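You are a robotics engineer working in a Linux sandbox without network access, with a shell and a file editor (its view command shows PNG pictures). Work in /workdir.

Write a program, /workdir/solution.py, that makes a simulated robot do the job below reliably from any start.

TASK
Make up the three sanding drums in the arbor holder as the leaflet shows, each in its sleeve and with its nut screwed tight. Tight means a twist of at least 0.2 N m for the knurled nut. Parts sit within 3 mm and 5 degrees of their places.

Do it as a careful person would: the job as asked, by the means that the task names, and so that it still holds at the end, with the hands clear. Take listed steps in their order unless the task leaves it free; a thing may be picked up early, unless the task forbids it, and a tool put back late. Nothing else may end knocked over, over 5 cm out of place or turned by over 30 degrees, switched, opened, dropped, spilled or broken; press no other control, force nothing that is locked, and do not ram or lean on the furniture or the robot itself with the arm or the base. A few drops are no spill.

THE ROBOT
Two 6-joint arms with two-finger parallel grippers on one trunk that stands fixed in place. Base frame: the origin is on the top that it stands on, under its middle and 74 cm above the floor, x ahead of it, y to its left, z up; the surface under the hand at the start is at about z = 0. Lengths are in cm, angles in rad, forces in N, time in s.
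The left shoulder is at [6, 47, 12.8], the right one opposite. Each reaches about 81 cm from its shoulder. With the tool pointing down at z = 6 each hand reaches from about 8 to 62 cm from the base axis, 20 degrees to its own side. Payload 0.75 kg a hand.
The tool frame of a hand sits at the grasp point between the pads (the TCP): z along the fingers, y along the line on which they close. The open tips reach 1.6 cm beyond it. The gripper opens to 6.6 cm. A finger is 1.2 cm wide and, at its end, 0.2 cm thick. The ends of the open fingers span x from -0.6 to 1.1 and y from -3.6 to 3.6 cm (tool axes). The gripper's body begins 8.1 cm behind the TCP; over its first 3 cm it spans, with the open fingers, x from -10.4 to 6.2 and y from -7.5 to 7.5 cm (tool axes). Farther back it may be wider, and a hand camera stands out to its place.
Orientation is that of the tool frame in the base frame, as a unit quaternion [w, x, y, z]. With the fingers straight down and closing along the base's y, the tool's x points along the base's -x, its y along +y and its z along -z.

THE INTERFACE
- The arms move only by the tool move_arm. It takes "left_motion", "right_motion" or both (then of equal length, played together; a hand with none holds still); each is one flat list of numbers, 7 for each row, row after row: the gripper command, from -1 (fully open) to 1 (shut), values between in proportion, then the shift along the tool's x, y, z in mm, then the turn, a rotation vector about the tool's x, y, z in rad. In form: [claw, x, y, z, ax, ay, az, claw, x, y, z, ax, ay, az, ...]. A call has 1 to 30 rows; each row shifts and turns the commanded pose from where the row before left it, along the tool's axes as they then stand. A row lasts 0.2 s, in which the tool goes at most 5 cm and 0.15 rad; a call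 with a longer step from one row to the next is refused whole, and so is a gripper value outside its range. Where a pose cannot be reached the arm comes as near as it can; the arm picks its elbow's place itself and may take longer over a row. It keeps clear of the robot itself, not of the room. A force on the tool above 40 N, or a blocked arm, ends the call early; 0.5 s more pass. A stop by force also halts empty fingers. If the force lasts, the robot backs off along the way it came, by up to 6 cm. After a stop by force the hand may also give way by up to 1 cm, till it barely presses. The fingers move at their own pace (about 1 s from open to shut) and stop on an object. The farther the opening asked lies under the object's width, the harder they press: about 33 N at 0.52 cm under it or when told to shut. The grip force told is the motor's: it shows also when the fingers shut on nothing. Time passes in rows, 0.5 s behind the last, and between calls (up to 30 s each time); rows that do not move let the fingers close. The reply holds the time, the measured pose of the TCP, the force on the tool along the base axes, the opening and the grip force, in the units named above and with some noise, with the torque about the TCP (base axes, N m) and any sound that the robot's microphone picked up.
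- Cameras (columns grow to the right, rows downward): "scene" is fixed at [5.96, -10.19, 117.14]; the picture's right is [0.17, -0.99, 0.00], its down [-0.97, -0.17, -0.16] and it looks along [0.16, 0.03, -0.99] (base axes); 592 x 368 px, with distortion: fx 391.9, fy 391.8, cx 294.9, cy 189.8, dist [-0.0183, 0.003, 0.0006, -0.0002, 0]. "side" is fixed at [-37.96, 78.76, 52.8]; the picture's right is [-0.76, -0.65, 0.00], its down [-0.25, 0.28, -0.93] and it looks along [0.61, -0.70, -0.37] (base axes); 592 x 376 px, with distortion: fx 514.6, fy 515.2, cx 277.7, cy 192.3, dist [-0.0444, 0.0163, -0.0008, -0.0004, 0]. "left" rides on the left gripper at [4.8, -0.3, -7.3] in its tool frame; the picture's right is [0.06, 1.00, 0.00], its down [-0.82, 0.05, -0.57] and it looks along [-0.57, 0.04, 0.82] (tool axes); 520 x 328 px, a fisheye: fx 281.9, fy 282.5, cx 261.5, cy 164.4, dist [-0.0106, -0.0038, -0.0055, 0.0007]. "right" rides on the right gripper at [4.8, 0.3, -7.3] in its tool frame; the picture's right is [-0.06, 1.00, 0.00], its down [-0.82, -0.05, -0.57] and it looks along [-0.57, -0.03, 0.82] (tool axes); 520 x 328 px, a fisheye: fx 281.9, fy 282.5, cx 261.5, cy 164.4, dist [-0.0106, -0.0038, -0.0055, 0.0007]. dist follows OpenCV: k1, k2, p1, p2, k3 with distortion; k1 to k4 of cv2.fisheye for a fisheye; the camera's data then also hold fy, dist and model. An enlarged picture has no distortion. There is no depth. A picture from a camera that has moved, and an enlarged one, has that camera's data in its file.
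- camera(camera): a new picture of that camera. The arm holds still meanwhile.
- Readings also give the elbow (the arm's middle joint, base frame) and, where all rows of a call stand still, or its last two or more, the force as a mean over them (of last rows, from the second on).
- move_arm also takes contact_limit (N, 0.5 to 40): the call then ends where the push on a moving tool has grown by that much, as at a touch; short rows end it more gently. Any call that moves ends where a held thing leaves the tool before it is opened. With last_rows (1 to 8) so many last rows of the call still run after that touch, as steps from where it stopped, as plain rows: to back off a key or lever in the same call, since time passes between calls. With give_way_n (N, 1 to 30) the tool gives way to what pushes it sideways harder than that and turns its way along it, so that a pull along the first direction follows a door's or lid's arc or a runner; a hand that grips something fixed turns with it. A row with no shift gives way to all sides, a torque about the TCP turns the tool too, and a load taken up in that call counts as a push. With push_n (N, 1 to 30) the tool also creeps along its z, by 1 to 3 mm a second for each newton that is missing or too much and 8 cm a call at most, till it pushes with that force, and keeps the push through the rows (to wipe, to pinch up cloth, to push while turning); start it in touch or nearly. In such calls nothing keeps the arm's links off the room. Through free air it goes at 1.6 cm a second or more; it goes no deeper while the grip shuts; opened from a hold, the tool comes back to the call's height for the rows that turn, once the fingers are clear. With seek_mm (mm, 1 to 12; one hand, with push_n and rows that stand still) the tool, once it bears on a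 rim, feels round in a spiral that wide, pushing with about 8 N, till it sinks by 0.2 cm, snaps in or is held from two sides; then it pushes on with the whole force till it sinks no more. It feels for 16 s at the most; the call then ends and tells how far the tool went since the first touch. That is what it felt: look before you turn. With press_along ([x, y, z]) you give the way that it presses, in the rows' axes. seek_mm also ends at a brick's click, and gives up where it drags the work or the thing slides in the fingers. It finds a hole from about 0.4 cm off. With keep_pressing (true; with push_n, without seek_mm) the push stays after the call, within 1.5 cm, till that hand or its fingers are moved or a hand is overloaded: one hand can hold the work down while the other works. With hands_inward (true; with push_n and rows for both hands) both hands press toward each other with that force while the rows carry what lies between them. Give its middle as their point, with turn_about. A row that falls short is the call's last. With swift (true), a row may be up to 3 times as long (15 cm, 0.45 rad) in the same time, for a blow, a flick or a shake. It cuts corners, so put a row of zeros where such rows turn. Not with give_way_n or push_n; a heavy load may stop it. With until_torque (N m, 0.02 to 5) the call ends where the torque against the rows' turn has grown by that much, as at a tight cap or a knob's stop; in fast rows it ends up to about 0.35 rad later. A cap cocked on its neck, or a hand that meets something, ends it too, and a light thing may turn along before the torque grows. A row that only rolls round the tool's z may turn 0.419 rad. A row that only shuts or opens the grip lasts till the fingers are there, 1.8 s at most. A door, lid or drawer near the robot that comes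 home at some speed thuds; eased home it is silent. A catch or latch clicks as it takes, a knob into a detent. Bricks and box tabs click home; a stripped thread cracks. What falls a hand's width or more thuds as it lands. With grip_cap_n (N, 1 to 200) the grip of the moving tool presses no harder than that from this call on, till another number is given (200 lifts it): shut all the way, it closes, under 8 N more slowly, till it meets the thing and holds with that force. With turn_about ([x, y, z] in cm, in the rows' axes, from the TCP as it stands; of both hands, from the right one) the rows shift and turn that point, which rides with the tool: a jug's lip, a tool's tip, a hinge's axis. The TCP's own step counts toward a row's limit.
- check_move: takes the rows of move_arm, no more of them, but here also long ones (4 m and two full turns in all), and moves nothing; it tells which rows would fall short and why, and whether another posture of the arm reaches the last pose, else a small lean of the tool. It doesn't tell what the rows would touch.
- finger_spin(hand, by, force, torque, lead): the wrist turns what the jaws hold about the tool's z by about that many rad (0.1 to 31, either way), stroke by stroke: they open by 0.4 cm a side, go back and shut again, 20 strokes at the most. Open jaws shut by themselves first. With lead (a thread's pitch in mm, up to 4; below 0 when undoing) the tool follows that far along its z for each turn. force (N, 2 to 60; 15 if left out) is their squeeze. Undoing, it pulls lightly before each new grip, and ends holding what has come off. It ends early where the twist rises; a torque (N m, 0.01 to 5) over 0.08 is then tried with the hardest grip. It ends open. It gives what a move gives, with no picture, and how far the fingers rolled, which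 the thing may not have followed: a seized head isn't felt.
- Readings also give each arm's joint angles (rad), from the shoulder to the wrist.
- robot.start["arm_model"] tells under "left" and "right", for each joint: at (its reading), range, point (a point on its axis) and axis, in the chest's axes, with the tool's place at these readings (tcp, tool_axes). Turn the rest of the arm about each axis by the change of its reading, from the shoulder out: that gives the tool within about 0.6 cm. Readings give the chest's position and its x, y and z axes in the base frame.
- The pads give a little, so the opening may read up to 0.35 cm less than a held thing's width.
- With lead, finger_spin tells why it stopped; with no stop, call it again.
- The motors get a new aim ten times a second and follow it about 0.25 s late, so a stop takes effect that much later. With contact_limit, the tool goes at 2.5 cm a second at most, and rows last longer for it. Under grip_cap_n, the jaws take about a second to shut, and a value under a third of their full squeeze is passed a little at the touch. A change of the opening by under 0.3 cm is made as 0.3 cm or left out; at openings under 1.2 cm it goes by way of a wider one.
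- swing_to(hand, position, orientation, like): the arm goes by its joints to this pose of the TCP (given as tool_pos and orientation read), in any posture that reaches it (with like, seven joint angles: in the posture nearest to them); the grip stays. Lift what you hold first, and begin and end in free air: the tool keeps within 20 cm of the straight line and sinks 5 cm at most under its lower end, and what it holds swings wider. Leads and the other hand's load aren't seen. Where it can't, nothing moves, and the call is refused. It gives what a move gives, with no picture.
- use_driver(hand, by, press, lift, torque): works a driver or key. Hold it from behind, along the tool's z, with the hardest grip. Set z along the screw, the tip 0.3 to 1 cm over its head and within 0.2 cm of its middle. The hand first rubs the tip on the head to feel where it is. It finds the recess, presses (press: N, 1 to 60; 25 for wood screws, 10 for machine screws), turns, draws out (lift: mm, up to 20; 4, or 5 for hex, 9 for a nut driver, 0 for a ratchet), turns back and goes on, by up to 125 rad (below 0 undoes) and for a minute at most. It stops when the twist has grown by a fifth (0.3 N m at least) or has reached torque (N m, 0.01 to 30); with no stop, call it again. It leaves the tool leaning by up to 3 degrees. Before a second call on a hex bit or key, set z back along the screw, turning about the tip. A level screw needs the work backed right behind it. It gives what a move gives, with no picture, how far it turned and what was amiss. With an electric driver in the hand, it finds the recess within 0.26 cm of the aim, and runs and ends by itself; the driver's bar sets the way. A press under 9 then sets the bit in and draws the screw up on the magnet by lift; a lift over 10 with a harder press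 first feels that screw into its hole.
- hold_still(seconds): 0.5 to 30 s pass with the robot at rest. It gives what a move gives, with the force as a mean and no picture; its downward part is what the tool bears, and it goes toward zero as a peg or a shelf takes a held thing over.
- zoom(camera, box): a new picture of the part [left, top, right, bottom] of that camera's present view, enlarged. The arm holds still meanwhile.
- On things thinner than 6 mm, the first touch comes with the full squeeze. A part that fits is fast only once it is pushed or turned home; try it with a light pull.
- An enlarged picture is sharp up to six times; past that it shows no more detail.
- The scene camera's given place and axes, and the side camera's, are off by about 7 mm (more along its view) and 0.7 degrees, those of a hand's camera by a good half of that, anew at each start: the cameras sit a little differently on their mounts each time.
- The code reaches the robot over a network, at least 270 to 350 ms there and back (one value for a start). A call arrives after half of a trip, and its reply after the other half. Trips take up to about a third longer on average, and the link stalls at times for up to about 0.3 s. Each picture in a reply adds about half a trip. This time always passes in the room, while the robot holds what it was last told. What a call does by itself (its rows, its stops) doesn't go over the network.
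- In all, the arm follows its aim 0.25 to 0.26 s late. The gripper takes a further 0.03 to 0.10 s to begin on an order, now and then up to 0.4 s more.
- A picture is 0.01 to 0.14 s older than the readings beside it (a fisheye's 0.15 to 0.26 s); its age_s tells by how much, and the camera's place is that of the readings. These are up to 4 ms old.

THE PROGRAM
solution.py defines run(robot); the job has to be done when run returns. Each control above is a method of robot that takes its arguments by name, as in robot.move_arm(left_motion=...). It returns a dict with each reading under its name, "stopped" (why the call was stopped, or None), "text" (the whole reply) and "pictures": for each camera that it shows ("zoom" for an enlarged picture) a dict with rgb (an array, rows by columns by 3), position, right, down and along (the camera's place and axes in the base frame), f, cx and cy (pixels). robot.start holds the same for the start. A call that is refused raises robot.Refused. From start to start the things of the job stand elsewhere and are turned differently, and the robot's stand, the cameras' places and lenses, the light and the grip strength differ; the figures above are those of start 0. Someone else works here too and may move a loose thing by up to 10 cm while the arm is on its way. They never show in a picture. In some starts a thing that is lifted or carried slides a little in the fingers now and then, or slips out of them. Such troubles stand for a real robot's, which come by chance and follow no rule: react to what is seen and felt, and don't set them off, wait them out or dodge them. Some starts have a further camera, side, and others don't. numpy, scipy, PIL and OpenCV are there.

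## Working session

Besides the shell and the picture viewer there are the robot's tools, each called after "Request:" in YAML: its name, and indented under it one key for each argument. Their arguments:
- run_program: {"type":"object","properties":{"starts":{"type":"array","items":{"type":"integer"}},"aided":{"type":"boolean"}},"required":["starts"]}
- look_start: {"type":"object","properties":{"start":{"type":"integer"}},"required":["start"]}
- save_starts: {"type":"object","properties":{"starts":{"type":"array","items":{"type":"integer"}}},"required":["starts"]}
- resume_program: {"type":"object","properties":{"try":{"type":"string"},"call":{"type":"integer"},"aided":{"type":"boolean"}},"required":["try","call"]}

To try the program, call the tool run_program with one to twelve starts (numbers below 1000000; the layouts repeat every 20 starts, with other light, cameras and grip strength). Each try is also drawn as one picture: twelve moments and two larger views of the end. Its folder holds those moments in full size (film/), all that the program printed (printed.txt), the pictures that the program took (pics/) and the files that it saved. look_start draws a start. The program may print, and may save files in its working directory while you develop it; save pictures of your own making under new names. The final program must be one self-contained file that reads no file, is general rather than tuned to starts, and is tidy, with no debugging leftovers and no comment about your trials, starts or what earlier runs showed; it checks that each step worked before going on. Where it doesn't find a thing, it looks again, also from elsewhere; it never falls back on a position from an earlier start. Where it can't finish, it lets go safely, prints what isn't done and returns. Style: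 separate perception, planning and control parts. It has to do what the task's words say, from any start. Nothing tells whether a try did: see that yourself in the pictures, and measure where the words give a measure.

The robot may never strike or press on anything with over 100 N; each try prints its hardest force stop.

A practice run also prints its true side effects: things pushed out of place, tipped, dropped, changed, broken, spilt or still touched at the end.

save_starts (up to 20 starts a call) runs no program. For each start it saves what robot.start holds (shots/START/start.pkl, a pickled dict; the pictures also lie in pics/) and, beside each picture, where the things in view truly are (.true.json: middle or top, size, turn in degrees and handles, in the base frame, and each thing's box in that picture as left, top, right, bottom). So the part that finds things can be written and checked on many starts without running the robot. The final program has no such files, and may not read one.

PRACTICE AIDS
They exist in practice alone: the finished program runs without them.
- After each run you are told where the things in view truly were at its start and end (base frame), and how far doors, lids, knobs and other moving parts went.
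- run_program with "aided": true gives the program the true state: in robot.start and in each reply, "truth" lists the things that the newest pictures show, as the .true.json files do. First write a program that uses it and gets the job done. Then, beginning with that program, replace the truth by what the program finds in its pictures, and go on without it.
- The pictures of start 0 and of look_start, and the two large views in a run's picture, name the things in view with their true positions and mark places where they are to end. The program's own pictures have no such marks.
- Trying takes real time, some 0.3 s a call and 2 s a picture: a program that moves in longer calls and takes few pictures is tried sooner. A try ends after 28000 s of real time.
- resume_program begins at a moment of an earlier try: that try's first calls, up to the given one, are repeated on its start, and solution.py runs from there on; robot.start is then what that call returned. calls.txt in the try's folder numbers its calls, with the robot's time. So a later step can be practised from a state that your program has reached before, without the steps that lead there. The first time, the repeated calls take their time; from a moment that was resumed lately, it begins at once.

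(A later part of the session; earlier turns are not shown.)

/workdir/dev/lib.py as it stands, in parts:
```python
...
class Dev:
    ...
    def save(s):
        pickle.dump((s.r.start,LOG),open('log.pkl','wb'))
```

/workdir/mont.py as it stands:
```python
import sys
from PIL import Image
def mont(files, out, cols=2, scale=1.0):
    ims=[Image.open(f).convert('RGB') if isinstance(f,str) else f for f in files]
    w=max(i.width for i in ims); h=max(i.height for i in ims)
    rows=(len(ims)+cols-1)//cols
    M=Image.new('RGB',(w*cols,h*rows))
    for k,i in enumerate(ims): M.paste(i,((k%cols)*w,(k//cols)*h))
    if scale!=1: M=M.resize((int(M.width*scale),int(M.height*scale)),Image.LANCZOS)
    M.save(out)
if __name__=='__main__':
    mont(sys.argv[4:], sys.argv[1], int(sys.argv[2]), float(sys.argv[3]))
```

```bash
cd /workdir; cp solution.py dev/solution_046.py; ls runs/046_start121 | head; head -c 1500 runs/046_start121/calls.txt; echo; grep -n -i "left the tool\|thud\|crack" runs/046_start1*/calls.txt | cut -c1-260 | head -20; for s in runs/046_start1*; do echo $s $(cat $s/printed.txt | tr '\n' '|' | cut -c1-200); done
```

```text
calls.txt
film
film.png
pics
printed.txt
solution.py
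1 4.3 s move_arm
2 5.3 s swing_to
3 10.5 s move_arm
4 11.5 s swing_to
5 11.8 s camera
6 13.2 s zoom
7 14.8 s zoom
8 15.2 s camera
9 15.7 s zoom
10 16.1 s zoom
11 16.6 s zoom
12 17.0 s zoom
13 17.5 s zoom
14 17.9 s zoom
15 18.4 s zoom
16 18.8 s zoom
17 19.3 s zoom
18 19.7 s zoom
19 20.1 s zoom
20 20.6 s zoom
21 31.3 s move_arm
22 31.6 s camera
23 35.6 s move_arm
24 35.9 s camera
25 42.1 s move_arm
26 42.4 s camera
27 46.6 s move_arm
28 46.9 s camera
29 51.1 s move_arm
30 51.4 s camera
31 56.5 s move_arm
32 56.8 s camera
33 60.5 s move_arm
34 60.8 s camera
35 66.0 s move_arm
36 66.3 s camera
37 70.0 s move_arm
38 70.3 s camera
39 76.1 s move_arm
40 76.4 s camera
41 82.3 s move_arm
42 83.3 s swing_to
43 88.7 s move_arm
44 89.0 s camera
45 93.0 s move_arm
46 93.2 s camera
47 99.8 s move_arm
48 100.1 s camera
49 104.3 s move_arm
50 104.6 s camera
51 107.9 s move_arm
52 108.2 s camera
53 111.2 s move_arm
54 111.5 s camera
55 116.5 s move_arm
56 116.8 s camera
57 120.3 s move_arm
58 120.6 s camera
59 126.4 s move_arm
60 126.7 s camera
61 133.1 s move_arm
62 133.4 s camera
63 142.3 s move_arm
64 143.7 s move_arm
65 144.0 s zoom
66 145.3 s move_arm
67 146.3 s move_arm
68 146.6 s zoom
69 149.5 s move_arm
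70 150.6 s move_arm
71 151.6 s move_arm
72 152.8 s move_arm
73 153.8 s move_arm
74 155.6 s move_arm
75 158.2 s move_arm
76 158.5 s zoom
77 162.0 s move_arm
78 162.3 s zoom
79 163.0 s camera
80 164.3 s move_arm
81 165.3 s move_arm
82 166.5 s move_arm
83 167.5 s move_arm
84 168.5 s move_
runs/046_start119 The three sanding drums are made up.|
runs/046_start120 The three sanding drums are made up.|
runs/046_start121 Mishap: the right arm stopped in row 8 (right hand): the held thing left the tool; the commanded pose is now the measured one.|The three sanding drums are made up.|
runs/046_start122 Mishap: the medium drum is not where it was.|The three sanding drums are made up.|
runs/046_start123 The three sanding drums are made up.|
runs/046_start124 Mishap: the nut is not where it was.|The three sanding drums are made up.|
runs/046_start125 Mishap: the arbor has slid in the fingers.|Mishap: the large sleeve is not where it was.|The three sanding drums are made up.|
runs/046_start126 The three sanding drums are made up.|
runs/046_start127 The three sanding drums are made up.|
runs/046_start128 The three sanding drums are made up.|
runs/046_start129 The three sanding drums are made up.|
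runs/046_start130 The three sanding drums are made up.|
```

View /workdir/runs/046_start121/film.png

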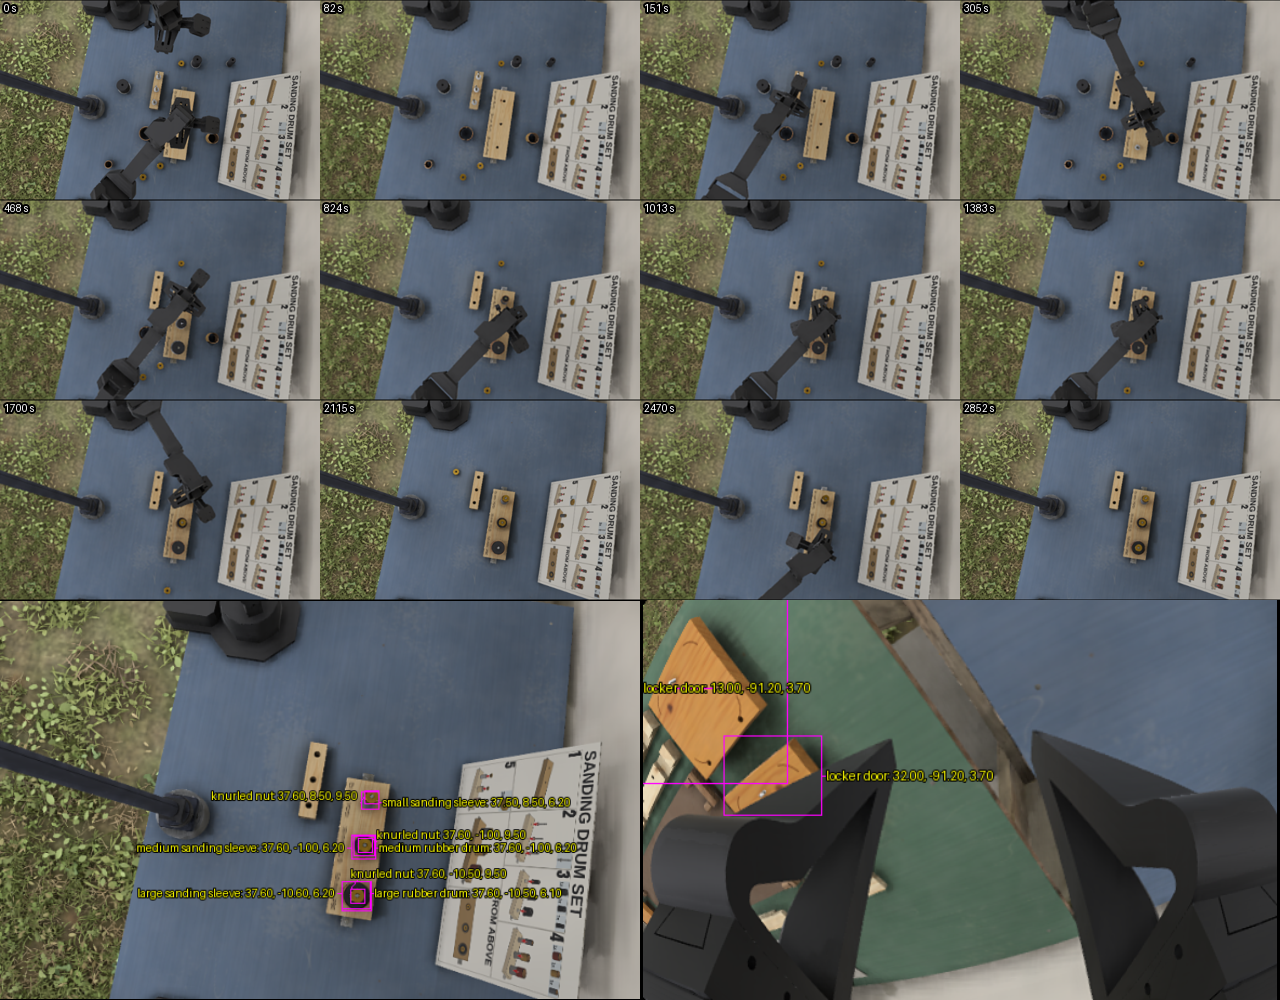

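```bash
cd /workdir; python3 - <<'E'
import re,glob,json
L=[l.split() for l in open('runs/046_start121/calls.txt') if re.match(r'\d+ ',l)]
pics=[l for l in L if l[3] in('zoom','camera')]
fs=sorted((f for f in glob.glob('runs/046_start121/pics/*.png') if not f.split('/')[-1].startswith('000_')),key=lambda f:int(f.split('/')[-1].split('_')[0]))
print(len(pics),len(fs))
for l,f in zip(pics,fs[len(fs)-len(pics):]):
    if 2020<float(l[1])<2260: print(l[0],l[1],l[3],f.split('/')[-1],end=' | ')
E
ls runs/046_start121/film
```

```text
312 312
1389 2020.1 zoom 1453_zoom.png | 1392 2025.2 zoom 1456_zoom.png | 1393 2025.7 zoom 1457_zoom.png | 1396 2054.5 zoom 1460_zoom.png | 1400 2066.3 zoom 1464_zoom.png | 1402 2068.2 zoom 1466_zoom.png | 1408 2076.9 zoom 1472_zoom.png | 1411 2091.2 zoom 1475_zoom.png | 1419 2099.3 zoom 1483_zoom.png | 1426 2115.2 camera 1491_scene.png | 1427 2115.7 zoom 1492_zoom.png | 1428 2116.1 zoom 1493_zoom.png | 1429 2116.6 zoom 1494_zoom.png | 1430 2117.0 zoom 1495_zoom.png | 1431 2117.5 zoom 1496_zoom.png | 1432 2117.9 zoom 1497_zoom.png | 1433 2118.3 zoom 1498_zoom.png | 1434 2118.8 zoom 1499_zoom.png | 1435 2119.2 zoom 1500_zoom.png | 1436 2119.7 zoom 1501_zoom.png | 1437 2120.1 zoom 1502_zoom.png | 1438 2120.6 zoom 1503_zoom.png | 1441 2127.3 zoom 1506_zoom.png | 1442 2127.7 zoom 1507_zoom.png | 1445 2131.4 zoom 1510_zoom.png | 1446 2131.9 zoom 1511_zoom.png | 1449 2136.9 zoom 1514_zoom.png | 1450 2137.4 zoom 1515_zoom.png | 1453 2162.1 zoom 1518_zoom.png | 1456 2165.1 zoom 1521_zoom.png | 1461 2172.7 zoom 1526_zoom.png | 1463 2176.9 zoom 1528_zoom.png | 1469 2182.8 zoom 1534_zoom.png | 1473 2188.9 zoom 1538_zoom.png | 1478 2204.2 zoom 1543_zoom.png | 1481 2207.2 zoom 1546_zoom.png | 1486 2215.0 zoom 1551_zoom.png | 1488 2220.1 zoom 1553_zoom.png | 1489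 2220.7 camera 1554_right.png | 1496 2227.7 zoom 1562_zoom.png | 1502 2237.1 zoom 1568_zoom.png | 1507 2247.2 zoom 1573_zoom.png | 1513 2253.3 zoom 1579_zoom.png | 00_0s.png
01_82s.png
02_151s.png
03_305s.png
04_468s.png
05_824s.png
06_1013s.png
07_1383s.png
08_1700s.png
09_2115s.png
10_2470s.png
11_2852s.png
```

```bash
cd /workdir; P=runs/046_start121/pics; python3 mont.py /tmp/m121.png 4 0.5 $P/1464_zoom.png $P/1472_zoom.png $P/1475_zoom.png $P/1483_zoom.png $P/1491_scene.png $P/1507_zoom.png $P/1521_zoom.png $P/1553_zoom.png; python3 - <<'E'
from PIL import Image
import glob
ims=[Image.open(sorted(glob.glob(f'/workdir/runs/046_start{s}/film/*.png'))[-1]).convert('RGB') for s in range(119,131)]
w,h=ims[0].size; print(w,h)
W=Image.new('RGB',(4*400,3*250))
for k,im in enumerate(ims): W.paste(im.resize((400,250),Image.LANCZOS),(k%4*400,k//4*250))
W.save('/tmp/ends.png')
E
```

```text
640 400
```

View /tmp/m121.png

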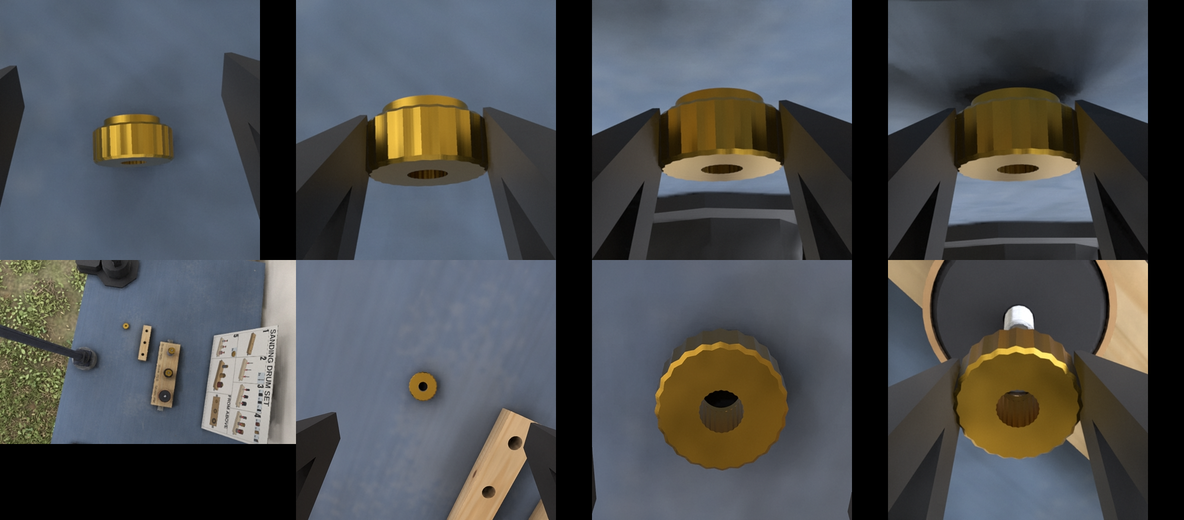

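View /tmp/ends.png

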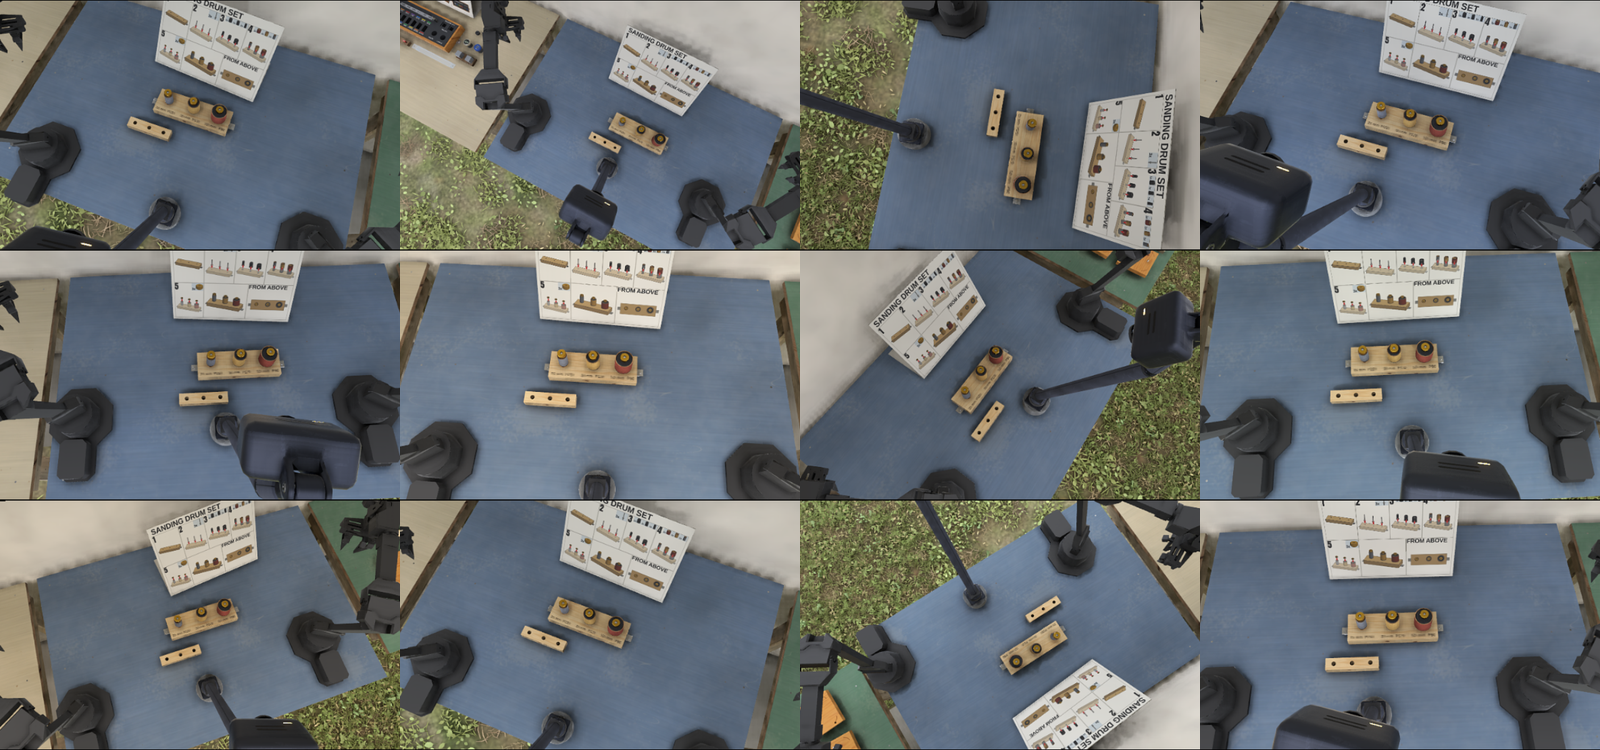

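```bash
cd /workdir; cmp solution.py runs/046_start130/solution.py && echo identical; grep -nE "\btrace\(|[^h]draw\(|truth|\bopen\(|pickle|RESUME" solution.py; wc -l solution.py
```

```text
identical
1801:        doubt = math.sqrt(np.trace(spread[:3, :3]) + 100 * np.trace(spread[3:, 3:]))
2382 solution.py
```

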